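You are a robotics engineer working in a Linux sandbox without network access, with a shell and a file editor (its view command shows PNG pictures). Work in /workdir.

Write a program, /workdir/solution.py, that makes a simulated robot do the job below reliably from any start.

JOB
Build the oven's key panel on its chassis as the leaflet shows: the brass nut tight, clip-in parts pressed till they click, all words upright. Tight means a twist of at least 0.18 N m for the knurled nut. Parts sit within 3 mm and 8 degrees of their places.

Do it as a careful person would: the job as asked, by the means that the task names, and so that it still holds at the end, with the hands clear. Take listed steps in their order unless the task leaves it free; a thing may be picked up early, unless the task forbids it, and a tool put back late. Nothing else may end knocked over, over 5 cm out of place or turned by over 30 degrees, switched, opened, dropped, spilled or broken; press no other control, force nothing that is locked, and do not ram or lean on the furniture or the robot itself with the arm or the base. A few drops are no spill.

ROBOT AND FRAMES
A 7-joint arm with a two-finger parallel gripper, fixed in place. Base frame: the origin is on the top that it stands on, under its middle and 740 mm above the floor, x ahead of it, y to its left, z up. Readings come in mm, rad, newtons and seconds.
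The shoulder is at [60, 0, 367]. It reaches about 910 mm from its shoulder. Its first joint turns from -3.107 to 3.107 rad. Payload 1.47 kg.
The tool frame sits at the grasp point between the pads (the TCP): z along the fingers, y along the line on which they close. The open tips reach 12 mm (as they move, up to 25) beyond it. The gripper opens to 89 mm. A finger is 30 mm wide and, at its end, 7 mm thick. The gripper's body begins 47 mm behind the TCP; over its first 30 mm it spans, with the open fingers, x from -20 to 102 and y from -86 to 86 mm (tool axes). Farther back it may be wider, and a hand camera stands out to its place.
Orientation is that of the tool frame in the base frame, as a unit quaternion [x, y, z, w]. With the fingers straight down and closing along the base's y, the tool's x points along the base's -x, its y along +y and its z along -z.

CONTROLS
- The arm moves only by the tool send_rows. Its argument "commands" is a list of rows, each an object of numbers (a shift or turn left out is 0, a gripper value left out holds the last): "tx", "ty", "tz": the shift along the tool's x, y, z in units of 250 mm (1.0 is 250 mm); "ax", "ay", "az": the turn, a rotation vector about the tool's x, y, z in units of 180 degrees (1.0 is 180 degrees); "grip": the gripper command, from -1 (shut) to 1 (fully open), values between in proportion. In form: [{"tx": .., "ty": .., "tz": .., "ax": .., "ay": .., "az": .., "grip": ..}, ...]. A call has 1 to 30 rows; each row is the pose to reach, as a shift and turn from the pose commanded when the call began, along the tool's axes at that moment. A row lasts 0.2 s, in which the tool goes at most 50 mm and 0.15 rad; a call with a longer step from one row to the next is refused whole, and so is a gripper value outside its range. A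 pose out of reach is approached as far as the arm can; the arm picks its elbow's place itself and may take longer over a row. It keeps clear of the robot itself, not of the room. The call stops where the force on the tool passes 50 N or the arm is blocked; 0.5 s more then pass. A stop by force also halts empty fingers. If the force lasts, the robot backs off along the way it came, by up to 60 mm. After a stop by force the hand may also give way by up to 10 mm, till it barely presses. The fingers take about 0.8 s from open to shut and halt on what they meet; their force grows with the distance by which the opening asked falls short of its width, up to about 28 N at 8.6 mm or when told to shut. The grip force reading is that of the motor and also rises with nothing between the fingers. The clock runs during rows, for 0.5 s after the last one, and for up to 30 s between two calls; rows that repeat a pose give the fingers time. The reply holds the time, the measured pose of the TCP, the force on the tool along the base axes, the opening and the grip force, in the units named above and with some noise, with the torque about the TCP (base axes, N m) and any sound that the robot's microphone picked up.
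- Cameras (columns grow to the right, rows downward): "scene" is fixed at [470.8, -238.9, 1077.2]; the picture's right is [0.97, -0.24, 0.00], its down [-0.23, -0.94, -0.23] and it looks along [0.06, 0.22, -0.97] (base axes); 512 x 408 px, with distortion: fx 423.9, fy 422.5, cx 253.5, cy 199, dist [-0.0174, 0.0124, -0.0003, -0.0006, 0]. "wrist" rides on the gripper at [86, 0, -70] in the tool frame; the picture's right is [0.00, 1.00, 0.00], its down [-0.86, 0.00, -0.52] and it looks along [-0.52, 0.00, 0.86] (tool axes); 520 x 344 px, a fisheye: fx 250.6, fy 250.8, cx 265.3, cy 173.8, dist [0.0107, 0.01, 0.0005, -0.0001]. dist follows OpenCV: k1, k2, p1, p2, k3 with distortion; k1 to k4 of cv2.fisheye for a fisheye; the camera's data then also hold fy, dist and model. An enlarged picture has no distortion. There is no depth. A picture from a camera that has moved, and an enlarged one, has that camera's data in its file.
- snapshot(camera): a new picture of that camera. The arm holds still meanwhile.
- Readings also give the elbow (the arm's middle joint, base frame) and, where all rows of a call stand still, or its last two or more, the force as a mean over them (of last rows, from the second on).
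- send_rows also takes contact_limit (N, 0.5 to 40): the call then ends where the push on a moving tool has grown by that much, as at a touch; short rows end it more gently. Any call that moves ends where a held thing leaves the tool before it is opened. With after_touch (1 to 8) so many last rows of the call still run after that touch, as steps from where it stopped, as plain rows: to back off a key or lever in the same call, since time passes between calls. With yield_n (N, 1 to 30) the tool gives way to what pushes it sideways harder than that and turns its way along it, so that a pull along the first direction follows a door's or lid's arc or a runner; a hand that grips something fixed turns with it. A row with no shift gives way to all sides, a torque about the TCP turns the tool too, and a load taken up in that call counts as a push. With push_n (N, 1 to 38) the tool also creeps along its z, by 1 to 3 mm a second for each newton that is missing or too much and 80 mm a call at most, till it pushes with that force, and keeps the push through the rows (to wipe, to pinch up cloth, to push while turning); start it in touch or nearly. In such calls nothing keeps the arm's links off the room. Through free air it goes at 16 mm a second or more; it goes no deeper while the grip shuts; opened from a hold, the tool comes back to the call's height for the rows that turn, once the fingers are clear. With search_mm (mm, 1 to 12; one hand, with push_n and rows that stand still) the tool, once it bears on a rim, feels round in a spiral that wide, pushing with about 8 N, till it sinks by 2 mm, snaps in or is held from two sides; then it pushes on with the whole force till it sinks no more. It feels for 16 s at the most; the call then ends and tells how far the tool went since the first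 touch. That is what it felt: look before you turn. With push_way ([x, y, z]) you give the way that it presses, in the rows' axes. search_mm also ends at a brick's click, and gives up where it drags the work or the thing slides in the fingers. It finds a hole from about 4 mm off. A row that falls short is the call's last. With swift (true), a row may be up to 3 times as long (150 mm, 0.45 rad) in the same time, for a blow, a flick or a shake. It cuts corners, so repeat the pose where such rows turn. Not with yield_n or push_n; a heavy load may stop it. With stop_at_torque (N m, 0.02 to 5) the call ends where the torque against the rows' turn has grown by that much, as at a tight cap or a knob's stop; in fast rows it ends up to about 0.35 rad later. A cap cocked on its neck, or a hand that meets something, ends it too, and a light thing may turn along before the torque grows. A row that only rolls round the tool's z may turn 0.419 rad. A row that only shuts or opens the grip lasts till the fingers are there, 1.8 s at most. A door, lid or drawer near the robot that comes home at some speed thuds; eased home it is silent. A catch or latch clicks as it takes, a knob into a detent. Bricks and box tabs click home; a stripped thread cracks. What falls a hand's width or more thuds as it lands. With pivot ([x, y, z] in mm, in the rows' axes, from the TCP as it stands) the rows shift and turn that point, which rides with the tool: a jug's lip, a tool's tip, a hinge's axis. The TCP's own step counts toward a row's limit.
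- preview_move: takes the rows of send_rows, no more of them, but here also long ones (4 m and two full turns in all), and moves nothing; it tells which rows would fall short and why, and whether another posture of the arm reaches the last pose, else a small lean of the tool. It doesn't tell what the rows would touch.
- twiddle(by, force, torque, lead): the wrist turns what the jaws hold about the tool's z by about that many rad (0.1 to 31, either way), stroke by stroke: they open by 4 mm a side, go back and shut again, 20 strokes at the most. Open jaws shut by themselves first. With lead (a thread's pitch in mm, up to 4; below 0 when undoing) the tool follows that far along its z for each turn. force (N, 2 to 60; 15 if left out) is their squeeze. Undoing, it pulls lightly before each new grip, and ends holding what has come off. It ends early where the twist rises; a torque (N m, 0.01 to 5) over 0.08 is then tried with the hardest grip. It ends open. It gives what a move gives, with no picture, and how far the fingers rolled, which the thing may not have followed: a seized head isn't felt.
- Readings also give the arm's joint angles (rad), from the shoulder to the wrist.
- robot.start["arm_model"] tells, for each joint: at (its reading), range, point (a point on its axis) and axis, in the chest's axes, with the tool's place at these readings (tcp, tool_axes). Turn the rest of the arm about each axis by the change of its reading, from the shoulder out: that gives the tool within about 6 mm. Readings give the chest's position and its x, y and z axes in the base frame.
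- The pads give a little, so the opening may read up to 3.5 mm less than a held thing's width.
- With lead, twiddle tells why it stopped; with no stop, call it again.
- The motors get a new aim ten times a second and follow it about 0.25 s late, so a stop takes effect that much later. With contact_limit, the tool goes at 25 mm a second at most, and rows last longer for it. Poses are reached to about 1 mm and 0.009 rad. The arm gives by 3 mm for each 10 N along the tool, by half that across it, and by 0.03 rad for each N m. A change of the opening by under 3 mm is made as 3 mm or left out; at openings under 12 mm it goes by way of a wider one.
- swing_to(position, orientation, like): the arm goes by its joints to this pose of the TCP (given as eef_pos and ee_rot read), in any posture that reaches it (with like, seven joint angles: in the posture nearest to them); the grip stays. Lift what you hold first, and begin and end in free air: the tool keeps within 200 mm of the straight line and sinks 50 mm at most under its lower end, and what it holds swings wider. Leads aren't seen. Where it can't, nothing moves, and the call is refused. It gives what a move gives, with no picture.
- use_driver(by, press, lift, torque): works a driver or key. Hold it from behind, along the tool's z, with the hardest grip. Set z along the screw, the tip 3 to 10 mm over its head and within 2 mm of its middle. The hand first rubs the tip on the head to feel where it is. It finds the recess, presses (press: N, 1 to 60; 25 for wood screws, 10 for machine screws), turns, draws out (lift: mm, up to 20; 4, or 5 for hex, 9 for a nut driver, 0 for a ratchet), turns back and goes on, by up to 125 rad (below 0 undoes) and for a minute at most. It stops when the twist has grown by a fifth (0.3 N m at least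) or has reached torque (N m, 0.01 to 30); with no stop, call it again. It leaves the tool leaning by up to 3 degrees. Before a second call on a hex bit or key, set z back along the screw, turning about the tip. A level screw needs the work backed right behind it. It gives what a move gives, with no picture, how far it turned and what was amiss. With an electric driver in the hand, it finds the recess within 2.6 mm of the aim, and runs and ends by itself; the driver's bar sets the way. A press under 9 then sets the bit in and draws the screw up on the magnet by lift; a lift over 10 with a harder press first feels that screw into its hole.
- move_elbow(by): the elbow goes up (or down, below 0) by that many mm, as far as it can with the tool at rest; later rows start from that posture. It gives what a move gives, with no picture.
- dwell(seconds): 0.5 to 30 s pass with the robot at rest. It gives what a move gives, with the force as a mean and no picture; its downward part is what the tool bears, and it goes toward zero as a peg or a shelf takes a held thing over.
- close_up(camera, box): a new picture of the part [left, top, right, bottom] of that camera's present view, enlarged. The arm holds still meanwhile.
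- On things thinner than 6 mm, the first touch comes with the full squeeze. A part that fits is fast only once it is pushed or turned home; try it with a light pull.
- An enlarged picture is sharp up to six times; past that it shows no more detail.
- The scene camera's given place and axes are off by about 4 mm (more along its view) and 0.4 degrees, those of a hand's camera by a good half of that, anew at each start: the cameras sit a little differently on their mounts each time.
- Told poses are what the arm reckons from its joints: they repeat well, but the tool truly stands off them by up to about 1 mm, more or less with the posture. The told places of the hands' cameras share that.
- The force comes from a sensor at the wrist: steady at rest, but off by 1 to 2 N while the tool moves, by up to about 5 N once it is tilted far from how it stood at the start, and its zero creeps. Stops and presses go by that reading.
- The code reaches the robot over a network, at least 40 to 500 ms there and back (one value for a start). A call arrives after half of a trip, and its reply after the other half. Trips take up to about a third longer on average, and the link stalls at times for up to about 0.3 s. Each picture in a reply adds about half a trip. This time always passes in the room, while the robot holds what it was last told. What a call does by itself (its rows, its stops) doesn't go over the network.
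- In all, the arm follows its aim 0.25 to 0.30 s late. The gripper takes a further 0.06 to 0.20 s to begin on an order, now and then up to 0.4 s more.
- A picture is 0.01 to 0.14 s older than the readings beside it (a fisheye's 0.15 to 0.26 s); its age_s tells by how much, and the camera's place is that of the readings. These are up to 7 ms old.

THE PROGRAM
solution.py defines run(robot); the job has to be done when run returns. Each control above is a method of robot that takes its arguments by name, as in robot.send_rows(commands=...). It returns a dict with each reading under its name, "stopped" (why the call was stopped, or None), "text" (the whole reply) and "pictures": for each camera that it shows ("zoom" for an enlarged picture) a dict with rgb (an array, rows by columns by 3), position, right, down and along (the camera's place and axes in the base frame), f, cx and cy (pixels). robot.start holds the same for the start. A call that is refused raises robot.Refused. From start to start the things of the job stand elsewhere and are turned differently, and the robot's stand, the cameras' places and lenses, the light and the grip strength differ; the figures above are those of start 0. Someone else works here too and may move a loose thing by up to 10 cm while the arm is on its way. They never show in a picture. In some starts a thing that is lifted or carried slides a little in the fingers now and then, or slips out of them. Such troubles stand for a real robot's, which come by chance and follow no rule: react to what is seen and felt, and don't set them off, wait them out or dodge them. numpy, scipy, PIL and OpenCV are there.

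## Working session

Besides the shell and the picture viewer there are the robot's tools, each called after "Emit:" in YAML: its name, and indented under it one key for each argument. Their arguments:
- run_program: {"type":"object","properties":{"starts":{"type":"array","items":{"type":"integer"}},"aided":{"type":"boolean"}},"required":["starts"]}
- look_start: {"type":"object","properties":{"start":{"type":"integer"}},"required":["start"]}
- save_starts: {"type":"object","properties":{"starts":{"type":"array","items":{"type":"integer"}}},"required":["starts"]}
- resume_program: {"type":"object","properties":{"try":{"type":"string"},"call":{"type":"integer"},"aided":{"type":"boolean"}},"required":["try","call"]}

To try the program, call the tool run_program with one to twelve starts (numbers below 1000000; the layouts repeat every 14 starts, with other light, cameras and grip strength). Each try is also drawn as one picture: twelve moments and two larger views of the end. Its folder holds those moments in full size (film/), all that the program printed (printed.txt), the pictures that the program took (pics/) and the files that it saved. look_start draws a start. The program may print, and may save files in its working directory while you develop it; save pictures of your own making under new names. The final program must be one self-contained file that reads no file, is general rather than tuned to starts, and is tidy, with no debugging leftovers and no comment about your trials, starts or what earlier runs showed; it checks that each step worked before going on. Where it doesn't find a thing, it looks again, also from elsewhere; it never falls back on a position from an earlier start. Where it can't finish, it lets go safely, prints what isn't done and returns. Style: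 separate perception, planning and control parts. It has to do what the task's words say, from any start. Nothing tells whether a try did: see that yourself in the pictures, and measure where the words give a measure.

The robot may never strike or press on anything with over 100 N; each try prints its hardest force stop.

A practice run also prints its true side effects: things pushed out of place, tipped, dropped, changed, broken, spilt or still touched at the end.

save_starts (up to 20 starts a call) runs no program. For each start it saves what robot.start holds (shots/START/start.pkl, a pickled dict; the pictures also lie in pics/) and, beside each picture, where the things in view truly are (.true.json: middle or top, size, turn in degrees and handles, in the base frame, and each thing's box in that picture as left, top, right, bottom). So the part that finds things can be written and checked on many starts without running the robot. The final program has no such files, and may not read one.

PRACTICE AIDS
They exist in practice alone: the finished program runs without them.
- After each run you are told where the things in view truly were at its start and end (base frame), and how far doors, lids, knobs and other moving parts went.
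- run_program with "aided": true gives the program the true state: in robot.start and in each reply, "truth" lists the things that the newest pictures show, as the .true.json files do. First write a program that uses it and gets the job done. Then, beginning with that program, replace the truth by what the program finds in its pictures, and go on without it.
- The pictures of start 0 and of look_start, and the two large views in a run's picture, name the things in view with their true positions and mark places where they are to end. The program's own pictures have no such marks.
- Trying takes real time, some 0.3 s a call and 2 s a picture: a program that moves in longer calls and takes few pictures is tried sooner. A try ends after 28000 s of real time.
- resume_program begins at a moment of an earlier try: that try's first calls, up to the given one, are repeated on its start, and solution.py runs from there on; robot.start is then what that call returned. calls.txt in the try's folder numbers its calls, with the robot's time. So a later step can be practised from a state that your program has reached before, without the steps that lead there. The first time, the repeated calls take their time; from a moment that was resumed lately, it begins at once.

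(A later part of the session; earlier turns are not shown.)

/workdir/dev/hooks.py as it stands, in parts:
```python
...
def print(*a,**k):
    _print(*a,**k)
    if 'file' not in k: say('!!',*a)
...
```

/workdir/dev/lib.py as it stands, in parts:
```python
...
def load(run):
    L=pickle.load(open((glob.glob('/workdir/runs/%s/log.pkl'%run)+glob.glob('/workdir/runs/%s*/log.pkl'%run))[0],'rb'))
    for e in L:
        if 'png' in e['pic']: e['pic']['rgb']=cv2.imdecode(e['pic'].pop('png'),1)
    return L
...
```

```bash
cd /workdir && cut -c1-150 /tmp/d117.txt | grep -v "^  twist" | head -60; echo; cut -c1-150 /tmp/d101.txt | grep -v "^  twist" | head -24; echo;  cut -c1-150 /tmp/d96.txt | grep -v "^  twist" | head -100
```

```text
DEEP beeper 98.0 -140 168.48113662106715
  hunt beeper 4 at [ 175.21 -100.64   18.  ] q 0.59 True centre [  98.21 -139.43    6.5 ] up [-0.  0.  1.]
  hunt beeper 4 at [  98.21 -139.43   18.  ] q 0.89 True centre [  98.64 -139.23    6.5 ] up [ 0. -0.  1.]
look_for beeper [  98.64 -139.23    0.  ] up [ 0. -0.  1.] True
  sight beeper  q 0.14 False [-0.16 -3.67] -0.0 at [  98.48 -142.9     0.  ]
!! beeper: it is not where it was seen
look_for beeper [  98.83 -139.28   -0.06] up [-0.  0.  1.] True
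  sight beeper  q 0.70 True [-0.  -0.3] -0.0 at [  98.83 -139.57   -0.06]
grasp beeper direct False cost 11.1 open 24 [-2.38  0.48  0.7   2.53 -0.17  1.03 -2.78]
  sight beeper  q 0.63 True [ 1.1 -0.8] 0.0 at [ 571.08 -137.2     0.  ]
grasp beeper direct True cost -3.9 open 24 [-0.26  0.54  0.    2.    0.    0.6  -2.88]
DEEP scale ring 125.0 170 165.49730889270737
  hunt scale ring 4 at [177.51 183.59  18.  ] q 0.28 True centre [141.29 173.63  25.75] up [1.   0.   0.06]
  hunt scale ring 3 at [141.29 173.63  18.  ] q 0.27 True centre [143.24 167.82  26.19] up [1.   0.   0.01]
survey: missing []
  hunt scale ring 4 at [277.51 183.59  18.  ] q 0.26 True centre [306.35 209.62  23.  ] up [ 1.  0. -0.]
  hunt scale ring 4 at [306.35 209.62  18.  ] q 0.34 True centre [362.22 227.46  23.  ] up [1. 0. 0.]
  hunt scale ring 4 at [227.51 270.19  18.  ] q 0.31 True centre [282.36 222.46  20.94] up [0.92 0.   0.39]
  hunt scale ring 4 at [282.36 222.46  18.  ] q 0.33 True centre [354.62 229.11  23.  ] up [ 1.  0. -0.]
  hunt scale ring 4 at [127.51 270.19  18.  ] q 0.20 True centre [207.33 331.69  26.68] up [ 0.67 -0.    0.74]
  hunt scale ring 4 at [227.51  96.98  18.  ] q 0.24 True centre [174.77  67.16  24.75] up [0.97 0.   0.26]
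  hunt scale ring 4 at [449.98 -71.4   18.  ] q 0.22 True centre [ 448.39 -117.63   50.74] up [ 0.96 -0.    0.26]
  hunt scale ring 4 at [449.98  13.6   18.  ] q 0.27 True centre [487.35  46.7   47.13] up [ 0.96  0.   -0.29]
  hunt scale ring 4 at [487.35  46.7   18.  ] q 0.30 True centre [492.12  73.13  51.2 ] up [ 1.   -0.   -0.04]
  hunt scale ring 4 at [449.98  98.6   18.  ] q 0.20 True centre [448.49 149.18  37.69] up [0.95 0.   0.3 ]
look_for scale ring [125.96 170.52   0.05] up [-0.  0.  1.] True
  sight scale ring  q -0.52 True [-0.05 -0.18] -0.0 at [125.9  170.35   0.05]
!! scale ring: it is not where it was seen
survey: missing []
look_for scale ring [126.   170.88   0.04] up [-0. -0.  1.] True
  sight scale ring  q -0.44 True [-0.15  0.23] -0.0 at [125.85 171.11   0.04]
!! scale ring: it is not where it was seen
survey: missing []
  hunt scale ring 4 at [226.   170.88  18.  ] q 0.19 True centre [156.15 154.18  15.43] up [ 0.7  -0.    0.71]
  hunt scale ring 4 at [176.   257.49  18.  ] q 0.16 True centre [131.54 231.56  23.  ] up [ 1. -0.  0.]
  hunt scale ring 4 at [ 76.   257.49  18.  ] q 0.16 True centre [134.03 240.62  21.73] up [0.92 0.   0.39]
  hunt scale ring 4 at [176.    84.28  18.  ] q 0.27 True centre [171.03  63.2   23.  ] up [ 1. -0. -0.]
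  hunt scale ring 4 at [449.98 -71.4   18.  ] q 0.25 True centre [ 448.49 -119.19   48.67] up [ 0.95  0.   -0.3 ]
  hunt scale ring 4 at [ 448.49 -119.19   18.  ] q 0.27 True centre [ 448.28 -129.37   39.86] up [ 1.    0.   -0.04]
  hunt scale ring 4 at [449.98  13.6   18.  ] q 0.24 True centre [487.09  39.39  48.7 ] up [ 0.96 -0.   -0.29]
  hunt scale ring 4 at [449.98  98.6   18.  ] q 0.19 True centre [447.1  152.59  37.11] up [ 0.96 -0.    0.29]
look_for scale ring [126.28 170.64   0.04] up [-0. -0.  1.] True
  sight scale ring  q -0.54 True [-0.17 -0.25] 0.0 at [126.11 170.39   0.04]
!! scale ring: it is not where it was seen
survey: missing []
look_for scale ring [126.09 170.86   0.05] up [-0. -0.  1.] True
  sight scale ring  q 0.24 True [-1.   -0.24] -0.0 at [125.09 170.62   0.05]
!! scale ring: it is not where it was seen
survey: missing []
look_for scale ring [126.23 170.81   0.05] up [-0. -0.  1.] True
  sight scale ring  q -0.51 True [-0.42  0.36] -0.0 at [125.81 171.17   0.05]
!! scale ring: it is not where it was seen
!! IMPASSE the scale ring could not be fitted
DEEP left spring 95.0 -140 160.61545371507106
look_for left spring [  94.81 -138.97    0.  ] up [-0. -0.  1.] True
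  sight left spring  q 0.61 True [-0.66  1.03] 0.0 at [  94.14 -137.94    0.  ]
grasp left spring direct False cost 9.3 open 21 [-1.42 -0.14  0.    2.99  0.09  0.64  0.07]
  sight left spring  q 0.65 True [ 0.51 -0.21] 0.0 at [ 570.49 -136.61    0.  ]
grasp left spring direct True cost -3.9 open 21 [-0.26  0.54  0.    2.    0.    0.6   1.05]
DEEP knurled nut 107.0 -140 168.24160281112074

DEEP display board 95.0 170 168.47533260247414
  hunt display board 4 at [179.36 197.69  18.  ] q 0.32 False centre [127.16 176.39  36.55] up [ 0.96 -0.27  0.11]
survey: missing ['display board']
  hunt display board 4 at [279.36 197.69  18.  ] q 0.03 False centre [357.81 138.58  18.72] up [ 0.    0.7  -0.71]
  hunt display board 4 at [229.36 284.29  18.  ] q 0.08 False centre [185.59 278.37  25.27] up [-0.    0.8  -0.59]
  hunt display board 4 at [129.36 284.29  18.  ] q 0.03 False centre [188.56 268.65  24.88] up [-0.    0.89 -0.45]
  hunt display board 4 at [229.36 111.09  18.  ] q 0.24 False centre [154.57 159.84  52.83] up [-0.96 -0.14  0.25]
  hunt display board 4 at [449.73  28.34  18.  ] q 0.35 False centre [445.64 128.06  45.05] up [-0.1   0.94 -0.33]
  hunt display board 4 at [445.64 128.06  18.  ] q 0.29 False centre [457.25 155.13  37.66] up [-0.19  0.04  0.98]
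  hunt display board 4 at [449.73 113.34  18.  ] q 0.33 False centre [453.74 155.58  34.25] up [-0.01  0.08  1.  ]
  hunt display board 4 at [453.74 155.58  18.  ] q 0.21 False centre [461.4  158.07  37.66] up [ 0.   -0.55 -0.84]
  hunt display board 4 at [449.73 198.34  18.  ] q 0.27 False centre [448.26 140.88  36.38] up [ 0.    0.13 -0.99]
  hunt display board 4 at [448.26 140.88  18.  ] q 0.24 False centre [452.86 136.45  37.78] up [-0.13  0.41  0.9 ]
!! IMPASSE the display board was not found
DEEP left spring 128.0 0 -178.2725473169279
look_for left spring [128.43   0.09  -0.01] up [-0.  0.  1.] True
  sight left spring  q 0.54 True [4.62 0.19] 0.0 at [133.05   0.29  -0.01]
grasp left spring direct False cost 25.3 open 21 [-0.82  0.81  0.7   2.38 -0.47  1.35 -2.69]
  sight left spring  q 0.72 True [-0.46  4.29] 0.0 at [569.26  12.62   0.  ]
grasp left spring direct True cost -3.9 open 21 [ 0.02  0.49  0.    2.08 -0.    0.57 -1.28]
DEEP knurled nut 137.0 40 168.2057692399403
look_for knurled nut [136.06  40.69  -0.  ] up [-0.  0.  1.] True
  sight knurled nut  q 0.43 True [-0.32 -0.69] -0.0 at [135.74  40.01  -0.  ]
grasp knurled nut direct False cost 24.5 open 35.5 [-0.71  0.84  0.7   2.36 -0.4   1.3  -2.65]

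DEEP scale ring 110.0 205 -164.11577073482658
  hunt scale ring 4 at [162.56 207.19  18.  ] q 0.21 True centre [133.44 209.26  23.  ] up [ 1. -0.  0.]
survey: missing []
  hunt scale ring 3 at [128.39 205.96  18.  ] q 0.34 True centre [122.89 203.42  23.  ] up [ 1. -0.  0.]
  hunt scale ring 4 at [262.56 207.19  18.  ] q 0.17 True centre [327.19 230.72  17.63] up [ 0.88 -0.    0.47]
  hunt scale ring 4 at [212.56 293.79  18.  ] q 0.16 True centre [292.51 247.33  29.99] up [ 0.85 -0.    0.52]
  hunt scale ring 4 at [112.56 293.79  18.  ] q 0.10 True centre [125.79 267.01  23.  ] up [ 1. -0. -0.]
  hunt scale ring 3 at [ 62.56 207.19  18.  ] q 0.25 True centre [124.12 201.42  23.  ] up [ 1. -0. -0.]
  hunt scale ring 4 at [212.56 120.58  18.  ] q 0.15 True centre [139.83 180.52  15.04] up [ 0.74 -0.    0.67]
  hunt scale ring 4 at [500.16  27.5   18.  ] q 0.14 True centre [528.54 -39.99  24.26] up [0.88 0.   0.48]
  hunt scale ring 4 at [500.25 112.5   18.  ] q 0.23 True centre [537.23 141.77  48.6 ] up [ 0.96 -0.   -0.28]
  hunt scale ring 4 at [500.35 197.5   18.  ] q 0.16 True centre [499.06 250.62  48.09] up [ 0.89 -0.    0.46]
look_for scale ring [119.1  203.73  23.  ] up [ 1. -0.  0.] True
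grasp scale ring direct False cost 7.8 open 54 [-0.22  0.59  0.7   2.49  0.11  0.94 -2.63]
!! scale ring: the jaws did not get it
  hunt scale ring 2 at [119.1  203.73  18.  ] q 0.20 True centre [135.4  200.81  21.04] up [0.7  0.   0.72]
survey: missing ['scale ring']
  hunt scale ring 4 at [219.1  203.73  18.  ] q 0.22 True centre [137.73 195.93  20.58] up [ 0.91 -0.    0.41]
  hunt scale ring 4 at [169.1  290.33  18.  ] q 0.14 True centre [246.77 262.86  23.  ] up [1. 0. 0.]
  hunt scale ring 4 at [ 69.1  290.33  18.  ] q 0.09 True centre [119.44 264.16  25.53] up [ 1.    0.   -0.09]
  hunt scale ring 4 at [169.1  117.12  18.  ] q 0.18 True centre [133.86  70.84  21.12] up [ 0.95 -0.    0.3 ]
  hunt scale ring 4 at [500.16  27.5   18.  ] q 0.14 True centre [527.75 -42.5   21.75] up [ 0.86 -0.    0.5 ]
  hunt scale ring 4 at [500.25 112.5   18.  ] q 0.16 True centre [438.21  73.03  40.11] up [ 0.94 -0.    0.33]
  hunt scale ring 4 at [500.35 197.5   18.  ] q 0.18 True centre [481.28 249.73  26.64] up [ 1.   -0.    0.02]
!! IMPASSE the scale ring was not found
DEEP left spring 116.0 150 173.6743879569422
look_for left spring [259.54 269.94   0.01] up [-0.  0.  1.] True
  sight left spring  q 0.09 True [0. 0.] 0.0 at [259.54 269.94   0.01]
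!! left spring: it is not where it was seen
look_for left spring [259.88 269.3   -0.01] up [ 0. -0.  1.] True
  sight left spring  q 0.09 True [0. 0.] 0.0 at [259.88 269.3   -0.01]
!! left spring: it is not where it was seen
look_for left spring [259.7  269.16  -0.  ] up [ 0. -0.  1.] True
  sight left spring  q 0.09 True [0. 0.] 0.0 at [259.7  269.16  -0.  ]
!! left spring: it is not where it was seen
look_for left spring [259.69 268.85  -0.01] up [ 0. -0.  1.] True
  sight left spring  q 0.05 True [0. 0.] 0.0 at [259.69 268.85  -0.01]
!! left spring: it is not where it was seen
look_for left spring [259.75 269.06  -0.01] up [ 0. -0.  1.] True
  sight left spring  q 0.08 True [0. 0.] 0.0 at [259.75 269.06  -0.01]
!! left spring: it is not where it was seen
!! IMPASSE the left spring could not be fitted
DEEP knurled nut 119.0 170 -170.37177368440342
  hunt knurled nut 4 at [198.58 150.82  18.  ] q 0.30 True centre [124.95 168.81  12.75] up [1. 0. 0.]
survey: missing []
  hunt knurled nut 4 at [298.58 150.82  18.  ] q -0.02 True centre [342.97 226.56  17.84] up [ 0.89  0.   -0.46]
  hunt knurled nut 4 at [248.58 237.42  18.  ] q 0.16 True centre [259.86 269.46  12.75] up [ 1. -0.  0.]
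  hunt knurled nut 4 at [148.58 237.42  18.  ] q 0.49 True centre [118.63 169.41   4.5 ] up [ 0.  0. -1.]
  hunt knurled nut 4 at [148.58  64.22  18.  ] q -0.04 True centre [195.33   3.48  16.09] up [ 1.    0.   -0.03]
  hunt knurled nut 4 at [248.58  64.22  18.  ] q 0.07 True centre [220.49   7.16  12.75] up [ 1. -0.  0.]
  hunt knurled nut 4 at [500.16  27.5   18.  ] q 0.18 True centre [556.59  48.4   18.19] up [0.69 0.   0.72]
  hunt knurled nut 4 at [500.25 112.5   18.  ] q 0.15 True centre [556.77  93.25  17.72] up [ 0.66 -0.    0.75]
  hunt knurled nut 4 at [500.35 197.5   18.  ] q 0.24 True centre [437.97 229.7   17.94] up [ 0.93 -0.    0.37]
look_for knurled nut [118.63 169.41   0.  ] up [ 0. -0.  1.] True
  sight knurled nut  q -0.40 True [-10.   0.] 0.0 at [108.63 169.41   0.  ]
!! knurled nut: it is not where it was seen
survey: missing ['knurled nut']
  hunt knurled nut 4 at [218.63 169.41  18.  ] q -0.01 True centre [141.33 170.08  13.24] up [ 0.67 -0.    0.75]
  hunt knurled nut 4 at [168.63 256.01  18.  ] q 0.15 True centre [121.33 180.11  12.75] up [ 1. -0. -0.]
  hunt knurled nut 4 at [ 68.63 256.01  18.  ] q 0.13 True centre [ 94.68 232.33  12.75] up [ 1. -0. -0.]
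  hunt knurled nut 4 at [168.63  82.81  18.  ] q 0.16 True centre [122.34 155.4   12.75] up [ 1.  0. -0.]
  hunt knurled nut 4 at [500.16  27.5   18.  ] q 0.15 True centre [554.95  48.19  20.23] up [ 0.68 -0.    0.73]
  hunt knurled nut 4 at [500.25 112.5   18.  ] q 0.14 True centre [556.37 145.1   19.51] up [0.6 0.  0.8]
  hunt knurled nut 4 at [500.35 197.5   18.  ] q 0.16 True centre [562.88 227.9   17.78] up [0.93 0.   0.37]
!! IMPASSE the knurled nut was not found
DEEP key frame 92.0 190 -166.10460618988364
  hunt key frame 4 at [153.71 130.43  18.  ] q 0.13 True centre [139.06 169.37  29.61] up [-0.16  0.94  0.31]
survey: missing ['key frame']
  hunt key frame 4 at [253.71 130.43  18.  ] q 0.05 True centre [179.12  82.11  31.27] up [0.09 0.57 0.81]
  hunt key frame 4 at [203.71 217.04  18.  ] q 0.29 True centre [122.75 218.18  29.  ] up [-0.  1. -0.]
  hunt key frame 4 at [122.75 218.18  18.  ] q 0.14 True centre [149.   191.11  52.33] up [0.91 0.27 0.31]
  hunt key frame 4 at [103.71 217.04  18.  ] q 0.73 True centre [ 95.22 191.21  18.18] up [0.   0.02 1.  ]
look_for key frame [ 95.23 191.03   9.19] up [0.   0.02 1.  ] True
grasp key frame direct False cost 6.0 open 66 [ 0.01  0.52  0.7   2.46  0.02  0.99 -2.63]
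  hunt key frame 4 at [770.37 217.19  18.  ] q 0.88 True centre [771.72 215.26   9.  ] up [0. 0. 1.]
look_for key frame [771.72 215.26   0.  ] up [0. 0. 1.] True
  sight key frame  q 0.77 True [-0.07 -0.12] -0.0 at [771.65 215.14   0.  ]
grasp key frame direct False cost 8.5 open 68 [ 0.16  1.09  0.    1.11  0.55  0.82 -1.48]
  sight key frame  q 0.80 True [-0.21 -0.2 ] 0.1 at [770.16 216.99   0.  ]
grasp key frame direct False cost 7.6 open 68 [ 0.21  1.16  0.    0.93  0.29  0.94 -1.24]
  sight key frame  q 0.82 True [-0.06 -0.23] -0.1 at [350.2  127.43   0.  ]
grasp key frame direct True cost -3.9 open 68 [ 0.41  0.06  0.    2.8  -0.    0.28 -1.4 ]
DEEP display cover 92.0 170 177.45157989553218
  hunt display cover 4 at [177.41 176.6   18.  ] q 0.31 True centre [123.98 166.06  26.11] up [-0.14  0.98 -0.15]
survey: missing ['display cover']
  hunt display cover 4 at [277.41 176.6   18.  ] q 0.06 True centre [196.24 183.43  39.19] up [0.2  0.35 0.91]
  hunt display cover 4 at [227.41 263.21  18.  ] q 0.11 True centre [132.13 244.69  31.17] up [-0.24  0.82 -0.52]
  hunt display cover 4 at [127.41 263.21  18.  ] q 0.09 True centre [112.17 240.77  22.  ] up [-0. -1. -0.]
  hunt display cover 4 at [227.41  90.    18.  ] q 0.11 True centre [155.5   59.17  50.04] up [0.01 0.85 0.53]
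  hunt display cover 4 at [500.16  27.5   18.  ] q 0.24 True centre [498.24   1.97  34.23] up [-0.    0.55  0.84]
  hunt display cover 4 at [500.25 112.5   18.  ] q 0.31 True centre [500.14  34.24  38.3 ] up [0.  0.8 0.6]
  hunt display cover 4 at [500.14  34.24  18.  ] q 0.25 True centre [498.22  20.82  40.6 ] up [0.01 0.76 0.65]
  hunt display cover 4 at [500.35 197.5   18.  ] q 0.43 True centre [502.48 146.42  46.41] up [-0.    0.1   0.99]
  hunt display cover 4 at [502.48 146.42  18.  ] q 0.31 True centre [498.06 111.17  60.84] up [0.   0.93 0.36]
!! IMPASSE the display cover was not found
DEEP black cap 128.0 0 163.54295729956837
look_for black cap [128.59   0.73  -0.03] up [-0. -0.  1.] True
  sight black cap  q 0.27 True [-0.23 -0.21] 0.5 at [128.36   0.52  -0.03]
!! black cap: it is not where it was seen
look_for black cap [128.53   0.77  -0.01] up [ 0. -0.  1.] True
```

```bash
cd /workdir && cat src/30_view.py src/32_fit.py src/36_track.py; cat lm.py
```

```text
# =============================================================================
# Perception: pictures and the fitting of shapes to them
# =============================================================================

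def grain_of(image, blur):
    """Where an image has edges and how they run: (cos, sin) of twice the normal's angle, spread by blur."""
    dx, dy = (cv2.Sobel(image, cv2.CV_32F, order, 1 - order, scale=0.125) for order in (1, 0))
    grain = np.dstack([(dx * dx - dy * dy).sum(2), 2 * (dx * dy).sum(2)])
    power = np.linalg.norm(grain, axis=2, keepdims=True)
    grain *= np.sqrt(power) / (power + 0.01) / (np.sqrt(power) + 0.25)
    return cv2.GaussianBlur(grain, (0, 0), blur) * max(1.0, 0.6 * blur)


class View:
    """A picture with its camera's pose in the base frame, and the fingers that are in it as (shape, pose) pairs."""

    def __init__(self, picture, correction=np.eye(4), hand=()):
        self.rgb = np.asarray(picture["rgb"], np.float32)
        self.told = np.eye(4)
        self.told[:3, :3] = Rotation.from_matrix(np.c_[picture["right"], picture["down"], picture["along"]]).as_matrix()
        self.told[:3, 3] = picture["position"]
        self.pose = self.told @ correction
        self.focal = np.array([picture["f"], picture.get("fy", picture["f"])], float)
        self.centre = np.array([picture["cx"], picture["cy"]], float)
        self.model, self.dist = picture.get("model"), picture.get("dist")
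        self.size = np.array(self.rgb.shape[1::-1])
        self.shade = np.sqrt(self.rgb + 12.0)
        self.hand, self.grain_cache = list(hand), {}

    def grain(self, blur):
        if blur not in self.grain_cache:
            self.grain_cache[blur] = grain_of(cv2.GaussianBlur(self.shade, (0, 0), 0.8), blur)
        return self.grain_cache[blur]

    def pixels(self, points):
        """Pixels of points given in the camera's frame."""
        xy, depth = points[..., :2], points[..., 2:]
        if self.model == "fisheye":
            radius = np.maximum(np.linalg.norm(xy, axis=-1, keepdims=True), 1e-9)
            angle = np.arctan2(radius, depth)
            xy = xy / radius * angle * (1 + sum(k * angle ** (2 * i + 2) for i, k in enumerate(self.dist)))
        else:
            xy = xy / np.maximum(depth, 1e-3)
            if self.model == "radial":
                square = np.minimum((xy ** 2).sum(-1, keepdims=True), 1.0)
                xy = xy * (1 + self.dist[0] * square + self.dist[1] * square ** 2)
        return xy * self.focal + self.centre

    def project(self, points):
        return self.pixels(apply(inverse(self.pose), points))

    def pixels_per_mm(self, point):
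        return self.focal[0] / max(apply(inverse(self.pose), point)[2], 1.0)

    def shows(self, pixels, border=4):
        return ((pixels > border) & (pixels < self.size - 1 - border)).all(-1)

    def sample(self, pixels, image=None):
        image = self.rgb if image is None else image
        grid = np.asarray(pixels, np.float32).reshape(-1, pixels.shape[-2], 2)
        values = cv2.remap(image, grid, None, cv2.INTER_LINEAR, borderMode=cv2.BORDER_REPLICATE)
        return values.reshape(pixels.shape[:-1] + image.shape[2:])

    def flat(self, plane, xs, ys, image=None):
        """The picture as it falls on the plane z = 0 of a pose, with a row for each y, and where it has pixels."""
        x, y = np.meshgrid(xs, ys)
        pixels = self.project(apply(plane, np.dstack([x, y, 0 * x])))
        return self.sample(pixels, image), self.shows(pixels, 1)

    def edge_pixels(self, edges, in_camera):
        """Middles, half spans and outward normals of edge pieces in the picture."""
        middle = self.pixels(apply(in_camera, edges.points))
        span = self.pixels(apply(in_camera, edges.points + edges.span)) - middle
        normal = unit(span[:, ::-1] * (1, -1))
        outward = self.pixels(apply(in_camera, edges.points + 0.3 * edges.out)) - middle
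        return middle, span, normal * np.where((normal * outward).sum(1) < 0, -1.0, 1.0)[:, None]


class Matches:
    """For each edge piece, the few steps in colour that the picture shows across it."""

    def __init__(self, view, edges, in_camera, reach):
        self.view, self.edges = view, edges
        self.middle, span, self.normal = view.edge_pixels(edges, in_camera)
        across = np.arange(-np.ceil(reach) - 3, np.ceil(reach) + 3.1, 0.5)
        grid = (self.middle[:, None, None] + np.linspace(-1, 1, 7)[None, :, None, None] * span[:, None, None]
                + across[None, None, :, None] * self.normal[:, None, None])
        slope = ndimage.gaussian_filter1d(view.sample(grid, view.shade).mean(1), 1.8, axis=1, order=1) * 2
        strength = np.linalg.norm(slope, axis=2)
        strength *= slope.sum(2) * edges.tone[:, None] <= 0
        before, here, after = strength[:, :-2], strength[:, 1:-1], strength[:, 2:]
        peak = (here > before) & (here >= after) & (np.abs(across[1:-1]) <= reach)
        place = across[1:-1] + 0.25 * (after - before) / np.maximum(2 * here - before - after, 1e-6)
        best = np.argsort(-here * peak, axis=1)[:, :3]
        self.offset = np.take_along_axis(place, best, 1)
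        self.strength = np.take_along_axis(here * peak, best, 1)

    def misses(self, in_camera, points=None):
        """How far each piece lies from where it was sought, along its normal, in pixels."""
        points = self.edges.points if points is None else points
        return ((self.view.pixels(apply(in_camera, points)) - self.middle) * self.normal).sum(1)


@dataclass
class Fit:
    pose: np.ndarray
    score: float     # share of the edges in sight that the picture bears out
    seen: float      # share of the edges facing the camera that are in sight


def edges_in_sight(shape, T, view, covers=(), margin=1.0):
    """The edges of a shape at pose T that the view shows, and their share; covers are (shape, pose) pairs."""
    edges = shape.seen_from(apply(inverse(T), view.pose[:3, 3]))
    points = apply(T, edges.points)
    keep = view.shows(view.project(points))
    for cover, place in [*covers, *view.hand]:
        back = inverse(place)
        keep &= ~cover.hides(apply(back, points), apply(back, view.pose[:3, 3]), margin)
    return edges.pick(keep), edges.weight[keep].sum() / max(edges.weight.sum(), 1e-9)


def solve_edges(sights, place, slack, rounds, seeds=()):
    """Gauss-Newton on values that place(values, index) turns into a shape's pose in each camera.

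    sights(values) gives (view, edges) pairs, slack is the prior's deviation for each value, and
    rounds lists (reach, spread) in pixels. Seeds are the poses at which the first round seeks the edges.
    Returns the values and the share of edges that agree.
    """
    slack = np.array(slack, float)
    values, score = np.zeros(len(slack)), 0.0
    for reach, spread in rounds:
        found = [(index, Matches(view, edges, seeds[index] if seeds else place(values, index), reach))
                 for index, (view, edges) in enumerate(sights(values)) if len(edges.points) > 5]
        if not found:
            return values, 0.0
        misses = lambda v: np.concatenate([matches.misses(place(v, index)) for index, matches in found])
        start = misses(values)
        slopes = np.stack([(misses(values + step) - start) * 1e3 for step in np.diag(slack) * 1e-3], 1)
        offset = np.concatenate([matches.offset for _, matches in found])
        strength = np.concatenate([matches.strength for _, matches in found])
        weight = np.concatenate([matches.edges.weight for _, matches in found])
        clear = strength ** 2 / (strength ** 2 + 0.15 ** 2)
        change, rows = np.zeros(len(slack)), np.arange(len(start))
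        for _ in range(6):
            close = 1 / (1 + ((offset - (start + slopes @ change)[:, None]) / spread) ** 2) ** 2
            best = np.argmax(np.sqrt(strength) * clear * close, axis=1)
            trust = weight * (clear * close)[rows, best]
            normal = slopes.T @ (slopes * trust[:, None]) + np.eye(len(slack))
            change = np.linalg.solve(normal, slopes.T @ (trust * (offset[rows, best] - start)) - values / slack)
        values, score, seeds = values + change * slack, trust.sum() / weight.sum(), ()
    return values, score


def refine(shape, views, guess, slack, covers=(), rounds=((8, 4), (5, 2), (3, 1.5))):
    """Fit a shape's pose; slack is how far it may shift along and turn about its own axes.

    Of several views each may be off a little, as the arm's told poses are.
    """
    at = lambda values: guess @ pose(values[:3], values[3:6])
    cameras, several = [inverse(view.pose) for view in views], len(views) > 1
    off = lambda values, index: (*values[6 + 2 * index:8 + 2 * index], 0) if several else 0
    values, score = solve_edges(lambda v: [(view, edges_in_sight(shape, at(v), view, covers)[0]) for view in views],
                                lambda v, index: shifted(cameras[index] @ at(v), off(v, index)),
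                                [*slack] + [0.25, 0.25] * len(views) * several, rounds)
    return Fit(at(values), score, max(edges_in_sight(shape, at(values), view, covers)[1] for view in views))


def agreements(shape, view, guess, shifts, blur, covers=()):
    """How well a shape's edges lie along the picture's, for each shift of a guessed pose; blur is in pixels."""
    camera = inverse(view.pose)
    edges, _ = edges_in_sight(shape, guess, view, covers)
    if len(edges.points) < 6:
        return np.zeros(len(shifts))
    edges = edges.pick(np.unique(np.linspace(0, len(edges.points) - 1, 90).astype(int)))
    x, y = view.edge_pixels(edges, camera @ guess)[2].T
    points, moves = np.float32(apply(camera @ guess, edges.points)), np.float32(shifts @ camera[:3, :3].T)
    pixels = view.pixels(points + moves[:, None])
    grain = view.sample(pixels, view.grain(blur))
    along = np.maximum(grain[..., 0] * (x * x - y * y) + grain[..., 1] * 2 * x * y, 0)
    return along @ edges.weight / edges.weight.sum()


def search(shape, view, guesses, shifts, blur, covers=(), count=1):
    """The best few of the guessed poses, each tried at all the shifts (base frame)."""
    scores = np.array([agreements(shape, view, guess, shifts, blur, covers) for guess in guesses])
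    best = []
    while len(best) < count and (not best or scores.max() > 0):
        i, j = np.unravel_index(np.argmax(scores), scores.shape)
        best.append(shifted(guesses[i], shifts[j]))
        scores[:, np.linalg.norm(shifts - shifts[j], axis=1) < 4] = 0
    return best


def grid(reach, step, axes=((1, 0, 0), (0, 1, 0))):
    """Shifts that fill a disc in the plane of two axes."""
    line = np.arange(-np.floor(reach / step), np.floor(reach / step) + 1) * step
    flat = np.array(list(itertools.product(line, line)))
    return flat[np.linalg.norm(flat, axis=1) <= reach] @ np.array(axes, float)


def fit_mount(shape, views, guess):
    """Where the hand camera truly sits and where the chassis is, from views taken at several headings."""
    slack = [3, 3, 3, 0.006, 0.006, 0.006, 10, 10, 0.02, 0.002, 0.002, 0.05] + [0.2, 0.2, 0.2] * len(views)
    mount = lambda v: pose(v[:3], v[3:6])
    at = lambda v: guess @ pose(v[6:9], v[9:12])
    camera = lambda v, index: shifted(views[index].told @ mount(v), v[12 + 3 * index:15 + 3 * index])

    def sights(values):
        for index, view in enumerate(views):
            view.pose = camera(values, index)
            yield view, edges_in_sight(shape, at(values), view)[0]

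    def seed(view):
        fits = [refine(shape, [view], start, (2, 2, 3, 0.004, 0.004, 0.01), rounds=((10, 6), (8, 4), (5, 2), (3, 1.5)))
                for start in search(shape, view, [guess], grid(16, 0.7), 2.0, count=3)]
        return inverse(view.pose) @ max(fits, key=lambda fit: fit.score).pose

    values, score = solve_edges(sights, lambda v, index: inverse(camera(v, index)) @ at(v), slack,
                                ((3, 40), (8, 4), (5, 2), (3, 1.5)), [seed(view) for view in views])
    return mount(values), Fit(at(values), score, 1.0)


def sight_standing(kin, view, guess, table, covers, reach=10.0):
    """A closer sight of what stands upright near the guessed pose, which is one of a few parts of the same build."""
    body, scale = kin[0].body, view.pixels_per_mm(guess[:3, 3])
    step = max(reach / 9, 1.5 / scale)
    turned = [guess @ flat_pose(0, 0, 0, turn) for turn in np.radians((0,) if body.round else np.arange(-9, 10, 3))]
    starts = [guess] + search(body.shape, view, turned, grid(reach, step), round(0.7 * step * scale), covers, 3)
    sightings = []
    for start, spread in itertools.product(starts, (3, 6)):
        fit = refine(body.shape, [view], start, (2, 2, 0.2, 0.002, 0.002, 0.05), covers,
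                     ((max(4, 1.2 * step * scale), spread), (spread + 1, 2), (3, 1.5)))
        fit.pose = flat_pose(*fit.pose[:2, 3], guess[2, 3], yaw_of(fit.pose))
        sightings += [judge(part, view, fit, table) for part in kin]
    return max(sightings, key=lambda sighting: sighting.quality)


def traits(body, image):
    """What a picture of a body keeps in another light: its edges, or the ridges of a spring's wire."""
    if body.coiled:
        ridge = -ndimage.gaussian_laplace(image.mean(2), 1.8)
        return ridge / (np.abs(ridge) + 0.05)
    slope = np.linalg.norm(ndimage.gaussian_filter(image, (1.2, 2.5, 0), order=(1, 0, 0)), axis=2)
    return slope / (slope + 0.08)


def has_slid(body, place, before, after):
    """Whether a held body has moved in the fingers between two views of the hand camera; place is its first pose."""
    hand = before.hand[0]
    eye, middle, across = before.pose[:3, 3], apply(place, (0, 0, body.size[2] / 2)), hand[1][:3, 1]
    plane, along = pose(middle), unit(middle - eye)
    plane[:3, :3] = np.c_[across, np.cross(along, across), along]
    xs, ys = (np.arange(-half, half, 0.2) for half in (body.size[1] / 2 + 1, (body.size[0] + body.size[2]) / 2 + 8))
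    beyond = 2 * apply(plane, [(x, y, 0) for y in ys for x in xs]) - eye
    covered = lambda shape, T, margin: shape.hides(apply(inverse(T), beyond), apply(inverse(T), eye), margin)
    rows, columns = np.nonzero((covered(body.solid, place, 0.5) & ~covered(*hand, 0.8)).reshape(len(ys), len(xs)))
    first, second = (traits(body, view.flat(view.pose @ inverse(before.pose) @ plane, xs, ys, view.shade)[0])
                     for view in (before, after))
    shifts = np.arange(-40, 41)
    likeness = np.array([np.corrcoef(first[rows, columns], second[np.clip(rows + by, 0, len(ys) - 1), columns])[0, 1]
                         for by in shifts])
    return likeness[np.abs(shifts) <= 2].max() < max(likeness.max() - 0.08, 0.12)
import sys,re
exec(open('/workdir/dev/lib.py').read())
L=load(sys.argv[1])
pat=sys.argv[2]; cols=int(sys.argv[3]); sc=float(sys.argv[4])
ims=[]
for i,e in enumerate(L):
    if re.search(pat,'#%d %s'%(i,e['tag'])):
        im=e['pic']['rgb'][:,:,::-1].copy(); cv2.putText(im,'%d %s'%(i,e['tag']),(3,16),0,0.55,(0,255,255),1); ims.append(im)
print(len(ims)); mont(ims,sys.argv[5] if len(sys.argv)>5 else 'v/a.png',cols,sc)
```

```bash
cd /workdir && cut -c1-150 /tmp/d108.txt | grep -v "^  twist" | grep -v "^  hunt" | sed -n 20,120p; for s in 117 96 108; do grep -B1 -E "^  sight .* q (-|0\.[0-2])" runs/038_start$s/trace.txt | grep close_up | awk '{printf "%s ",$3}'; echo; done; python3 - <<'EOF'
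import pickle,numpy as np
total,cases=pickle.load(open('/workdir/dev/moves.pkl','rb'))
P=np.array([c[2][:2,3] for c in cases]); 
for x in (110,120,130,140,150): print(x,((P[:,0]<x)&(P[:,1]>-135)&(P[:,1]<222)).sum(),total)
EOF
```

```text
  sight black cap  q 0.91 True [-1.16  0.99] -0.2 at [303.14 287.54   0.  ]
grasp black cap direct True cost -2.7 open 24 [0.88 0.17 0.   2.6  0.   0.37 0.8 ]
DEEP STOP key 113.0 190 175.1886603739293
look_for STOP key [113.06 190.44   0.03] up [ 0. -0.  1.] True
  sight STOP key  q -0.56 False [0. 0.] 0.0 at [113.06 190.44   0.03]
!! STOP key: it is not where it was seen
look_for STOP key [113.43 189.99   0.  ] up [-0. -0.  1.] True
  sight STOP key  q -0.56 False [0. 0.] 0.0 at [113.43 189.99   0.  ]
!! STOP key: it is not where it was seen
look_for STOP key [113.09 190.75   0.02] up [0. 0. 1.] True
  sight STOP key  q -0.60 False [0. 0.] 0.0 at [113.09 190.75   0.02]
!! STOP key: it is not where it was seen
look_for STOP key [113.4  190.22   0.  ] up [0. 0. 1.] True
  sight STOP key  q -0.59 False [0. 0.] 0.0 at [113.4  190.22   0.  ]
!! STOP key: it is not where it was seen
look_for STOP key [113.3 189.7   0. ] up [-0. -0.  1.] True
  sight STOP key  q -0.57 False [0. 0.] 0.0 at [113.3 189.7   0. ]
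!! STOP key: it is not where it was seen
!! IMPASSE the STOP key could not be fitted
DEEP OPEN key 116.0 150 172.3909408118152
survey: missing []
look_for OPEN key [500.06  68.62  49.13] up [-0.    0.71 -0.7 ] False
grasp OPEN key direct False cost 29.4 open 64 [-0.3   0.49  0.    2.15  0.91  1.02 -2.56]
!! OPEN key: the jaws did not get it
survey: missing ['OPEN key']
look_for OPEN key [509.96  68.79  49.59] up [ 0.01 -0.69 -0.73] False
grasp OPEN key direct False cost 29.4 open 64 [-0.13  0.36  0.    2.22  0.76  0.8  -2.31]
!! OPEN key: the jaws did not get it
survey: missing ['OPEN key']
look_for OPEN key [514.54  83.11  61.12] up [-0.    0.13 -0.99] False
grasp OPEN key direct False cost 31.9 open 64 [ 0.38  0.37  0.    2.11 -0.44  0.84 -0.86]
!! OPEN key: the jaws did not get it
survey: missing []
survey: missing []
look_for OPEN key [501.96  67.61  52.85] up [-0.    0.56 -0.83] False
grasp OPEN key direct False cost 30.3 open 64 [0.14 0.25 0.   2.33 0.   0.57 1.71]
!! OPEN key: the jaws did not get it
survey: missing ['OPEN key']
look_for OPEN key [497.33  68.68  50.33] up [ 0.   -0.65 -0.76] False
!! IMPASSE the OPEN key could not be fitted
DEEP timer knob 128.0 150 -11.119884723365912
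survey: missing []
look_for timer knob [125.36 148.27  -1.67] up [0.15 0.   0.99] True
grasp timer knob direct False cost 6.7 open 44 [-0.21  0.59  0.7   2.48 -0.08  1.04 -2.63]
!! timer knob: the jaws did not get it
survey: missing []
look_for timer knob [129.18 150.16  -0.01] up [-0. -0.  1.] True
  sight timer knob  q 0.00 True [0. 0.] 0.0 at [129.18 150.16  -0.01]
!! timer knob: it is not where it was seen
survey: missing []
look_for timer knob [129.02 150.13  -0.03] up [-0. -0.  1.] True
  sight timer knob  q 0.20 True [-0.68  0.79] -0.0 at [128.34 150.91  -0.03]
!! timer knob: it is not where it was seen
survey: missing []
look_for timer knob [129.16 149.8    0.01] up [-0. -0.  1.] True
  sight timer knob  q 0.18 True [-0.02 -0.05] -0.0 at [129.14 149.75   0.01]
!! timer knob: it is not where it was seen
survey: missing []
look_for timer knob [120.85 150.95   9.59] up [0.5  0.   0.87] True
grasp timer knob direct False cost 9.1 open 44 [ 0.7   0.87 -0.39  2.15 -2.5  -1.08 -0.38]
!! IMPASSE the timer knob could not be fitted
#33 #109 #120 #163 #174 #185 #208 
#28 #145 #147 #149 #151 #153 #154 #156 #158 #160 #162 #221 #399 
#49 #116 #120 #122 #126 #130 #635 #685 #735 
110 6 2659
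120 10 2659
130 13 2659
140 18 2659
150 26 2659
```

```bash
cd /workdir && export OMP_NUM_THREADS=1; python3 lm.py 038_start117 '^#(33|109|120|185) ' 4 0.6 v/a1.png; python3 lm.py 038_start96 '^#(145|221|399|28) ' 4 0.6 v/a2.png; python3 lm.py 038_start108 '^#(116|635|685|49) ' 4 0.6 v/a3.png; python3 -c "
import cv2,numpy as np
cv2.imwrite('v/a.png',np.vstack([cv2.imread('v/a%d.png'%i) for i in (1,2,3)]))"; cat src/38_fallen.py
```

```text
4
4
4


def strangeness(part, view, point, table):
    """For each pixel, from 0 to 1, how unlike the part's surface it is."""
    scale = view.pixels_per_mm(point)
    if part.body.coiled:
        grey = view.shade.mean(2)
        detail = cv2.GaussianBlur(grey, (0, 0), max(0.25 * scale, 0.7)) - cv2.GaussianBlur(grey, (0, 0), 0.8 * scale)
        glint = cv2.morphologyEx(np.abs(detail), cv2.MORPH_CLOSE, disc(round(0.7 * scale)))
        return 1 - np.clip(cv2.morphologyEx(glint, cv2.MORPH_OPEN, disc(round(2.5 * scale))) / 0.35, 0, 1)
    small = cv2.resize(view.rgb, None, fx=0.5, fy=0.5, interpolation=cv2.INTER_AREA)
    miss = np.clip((colour_misses(part, small, table, 12) - 0.1) / 0.35, 0, 1)
    return cv2.resize(np.float32(miss), tuple(view.size))


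def directions(step, turn):
    """Unit vectors about a step apart, over the azimuths up to a turn; the axes are among them."""
    for polar in np.linspace(0, np.pi, 2 * round(np.pi / 2 / step) + 1):
        count = max(4 * round(turn * np.sin(polar) / step / 4), 1)
        yield from (heading(turn * k / count) * np.sin(polar) + UP * np.cos(polar) for k in range(count))


@lru_cache(maxsize=None)
def outlooks(body, count=44):
    """Directions in a body's frame, and for each its edges as seen from there: points, spans, normals, shares."""
    towards, tables = np.array(list(directions(0.26, 2 * np.pi))), []
    for toward in towards:
        edges = body.shape.seen_from(body.centre + 220 * unit(toward + 0.01))
        share = np.cumsum(edges.weight * np.linalg.norm(edges.span, axis=1))
        edges = edges.pick(np.searchsorted(share, share[-1] * (np.arange(count) + 0.5) / count))
        beside = edges.points + 1.5 * edges.out - 100 * toward
        rim = edges.outline & ~body.solid.hides(beside, body.centre + 1e4 * toward)
        tables.append(np.c_[edges.points - body.centre, edges.span, edges.out, rim / max(rim.sum(), 1)])
    return towards, np.array(tables)


@lru_cache(maxsize=None)
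def turns_of(body):
    """Rotations spread over all the ways in which a body can lie."""
    spin = 2 * np.pi / max(24, 2 * round(max(body.size) / 4))
    tilts = [turn_between(up, UP) for up in directions(0.26, 0.0 if body.round else np.pi)]
    yaws = np.arange(0, 2 * np.pi, spin)
    return np.array([(pose(turn=(0, 0, yaw)) @ tilt)[:3, :3] for tilt in tilts for yaw in yaws])


def lookalikes(body, view, strange, centres, step, bins=12):
    """How like the body a view is, for each of its turns and about nearby centres: (scores, each centre's column)."""
    middle, eye = centres.mean(0), view.pose[:3, 3]
    distance, plane = np.linalg.norm(eye - middle), shifted(turn_between(UP, unit(eye - middle)), middle)
    cells = lambda points: np.round(points[..., :2] * distance / (distance - points[..., 2:]) / step).astype(int)
    spots, columns = np.unique(cells(apply(inverse(plane), centres)), axis=0, return_inverse=True)
    half = int(0.62 * np.linalg.norm(body.size) / step) + 3
    line = np.arange(-np.abs(spots).max() - half, np.abs(spots).max() + half + 0.6, 0.5) * step
    blurred = cv2.GaussianBlur(np.dstack([view.shade, strange]), (0, 0), 0.2 * step * view.pixels_per_mm(middle))
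    flat, shown = view.flat(plane, line, line, blurred)
    grain = grain_of(flat[..., :3], 1.3) * shown[..., None]
    layers = [np.maximum(grain @ np.float32([np.cos(twice), np.sin(twice)]), 0)
              for twice in np.arange(bins) * 2 * np.pi / bins]
    layers = np.dstack(layers + [np.where(shown, flat[..., 3], 0.7)])[::2, ::2]
    turns, (towards, tables) = plane[:3, :3].T @ turns_of(body), outlooks(body)
    table = tables[np.argmax(turns[:, 2] @ towards.T, axis=1)]
    points, spans, outs = (table[..., k:k + 3] @ turns.transpose(0, 2, 1) for k in (0, 3, 6))
    normals = np.round(np.arctan2(spans[..., 0], -spans[..., 1]) / np.pi * bins).astype(int) % bins
    index = lambda points, layer: (cells(points) @ (1, len(layers))) * (bins + 1) + layer
    aside = 1.3 * step * outs
    places = np.c_[index(points, normals), index(points + aside, bins), index(points - aside, bins)]
    weights = np.c_[np.full(normals.shape, 1 / normals.shape[1]), 0.3 * table[..., 9], -0.6 * table[..., 9]]
    used, places = np.unique(places, return_inverse=True)
    row_starts = np.arange(len(turns) + 1) * weights.shape[1]
    templates = sparse.csr_matrix((np.float32(weights.ravel()), places.ravel(), row_starts))
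    origins = ((spots + np.abs(spots).max() + half) @ (1, len(layers))) * (bins + 1)
    return templates @ np.float32(layers).ravel()[used[:, None] + origins], columns.ravel()


def glimpses(part, views, point, reach, scene, each=5):
    """Poses in which a part may lie near a point, each with how well all the views bear it out."""
    body, turns, tile = part.body, turns_of(part.body), 52
    step, strange = max(1.3, max(body.size) / 26), [strangeness(part, view, point, scene.table) for view in views]
    if body.round:
        heights = (body.size[0] * np.hypot(turns[:, 2, 0], turns[:, 2, 1]) + body.size[2] * np.abs(turns[:, 2, 2])) / 2
    else:
        heights = np.abs(turns[:, 2]) @ body.size / 2
    level = np.abs(turns[:, 2]).max(1) > 0.999
    line = np.arange(-tile / 2, tile / 2, step)
    for middle in point * (1, 1, 0) + grid(reach + 0.5 * tile, tile):
        centres = middle + np.array(list(itertools.product(line, line, np.arange(heights.min(), 62, step))))
        gaps = clearance(scene.things(part), centres[:, None], 0.0, reach=60.0, floor=False)
        centres = centres[(gaps > 1.5) & (np.minimum(gaps, centres[:, 2]) < heights.max() + step)]
        if len(centres) < 9:
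            continue
        seen = [lookalikes(body, view, image, centres, step) for view, image in zip(views, strange)]
        likely = np.argsort(-sum(scores.max(0)[columns] for scores, columns in seen))[:400]
        joint = sum(scores[:, columns[likely]] for scores, columns in seen) / len(views)
        lift = centres[likely, 2] - heights[:, None]
        joint += 0.04 * (level[:, None] & (np.abs(lift) < step)) - (lift < -step)
        for _ in range(each):
            row, column = np.unravel_index(np.argmax(joint), joint.shape)
            place = pose(centres[likely[column]], Rotation.from_matrix(turns[row]).as_rotvec()) @ pose(-body.centre)
            yield joint[row, column], place
            alike = np.einsum("nij,ij->n", turns, turns[row]) > 1 + 2 * np.cos(0.3)
            joint[np.ix_(alike, np.linalg.norm(centres[likely] - centres[likely[column]], axis=1) < 2.1 * step)] = -1


def weigh(part, views, fit, scene, covers):
    """A sighting from a fit to several views: edges, colour and print count for it, a clash with things against it."""
    body, place = part.body, fit.pose
    inner = apply(place, np.r_[body.outline(-1.0, body.deck - 1), body.outline(-0.25 * body.size[1], body.size[2] / 3)])
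    gaps = clearance(scene.things(part), inner[:, None], 0.0, floor=False)
    clash = np.mean(gaps < -0.8) + np.mean(inner[:, 2] < -0.8)
    quality = fit.score * min(1.0, fit.seen / 0.7)
    quality -= np.median([surface_miss(part, view, place, scene.table) for view in views])
    quality += 0.03 * place[2, 2] - 1.5 * clash * (scene.over_seat(part, place) is None)
    if body.hollow:
        upturned = place @ body.flip if place[2, 2] > 0 else place
        bore = np.median([mark_match(hole_mark(7.5), view, upturned, body.hollow)[0] for view in views])
        quality -= max(place[2, 2] * (bore - 0.45), 0)
    if part.mark is None:
        return Sighting(part, place, quality, True)
    top, matches = apply(place, [2 * body.centre]), []
    for view in views:
        eye = view.pose[:3, 3]
        hidden = any(shape.hides(apply(inverse(T), top), apply(inverse(T), eye), 0.5)[0] for shape, T in covers)
        if unit(eye - top[0]) @ place[:3, 2] > 0.3 and not hidden:
            upright, turned = mark_match(part.mark, view, place, body.size[2])
            matches.append(upright - max(turned - upright, 0) if part.worded else upright)
    best = max(matches, default=0.45)
    return Sighting(part, place, quality + 0.5 * (min(best, 0.8) - 0.5), best > 0.58)


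def find_fallen(part, views, point, reach, scene):
    """The likeliest pose of a part that lies any way round near a point."""
    body, things = part.body, scene.things(part)
    slack = (3, 3, 3, 0.15, 0.15, 0.002 if body.round else 0.15)
    rough = sorted(glimpses(part, views, point, reach, scene), key=lambda pair: -pair[0])
    wide = max(5, round(0.06 * max(body.size) * views[0].pixels_per_mm(point)))

    def settle(place, rounds):
        near = [(shape, T) for shape, T in things if shape.gap(apply(inverse(T) @ place, [body.centre]))[0] < 70]
        return weigh(part, views, refine(body.shape, views, place, slack, near, rounds), scene, near)

    quality = lambda sighting: sighting.quality
    guesses = [place for _, place in rough[:16]]
    if np.linalg.norm((scene.seat(part)[:3, 3] - point)[:2]) < reach:
        guesses += [shifted(scene.seat(part), lift * UP) for lift in np.arange(0, body.entry, 3.0)]
    found = [settle(place, ((wide, wide / 2), (4, 2), (3, 1.5))) for place in guesses]
    quarters = (0, 2) if body.round else (0, 1, 2, 3)
    for sighting in sorted(found, key=quality)[-2:]:
        for quarter, half in itertools.product(quarters, (0, 1) if part.worded else (0,)):
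            rolled = sighting.pose @ body.rolled((quarter * np.pi / 2, 0, 0)) @ body.rolled((0, 0, half * np.pi))
            found += [settle(place, ((6, 3), (4, 2), (3, 1.5))) for place in (rolled, body.on_face(rolled))]
    best = max(found, key=quality)
    nudges = [pose(sign * 3 * axis) for axis in np.eye(3) for sign in (-1, 1)]
    nudges += [body.rolled(sign * 0.12 * axis) for axis in np.eye(3)[:2] for sign in (-1, 1)]
    best = max([best] + [settle(best.pose @ nudge, ((5, 2.5), (3, 1.5), (3, 1.5))) for nudge in nudges], key=quality)
    place, lying = body.tidied(best.pose), body.on_face(best.pose)
    rests = np.abs(apply(place, body.corners()) - apply(lying, body.corners()))[:, 2].max() < 2.8
    return Sighting(part, lying if rests else place, best.quality, best.legible)
```

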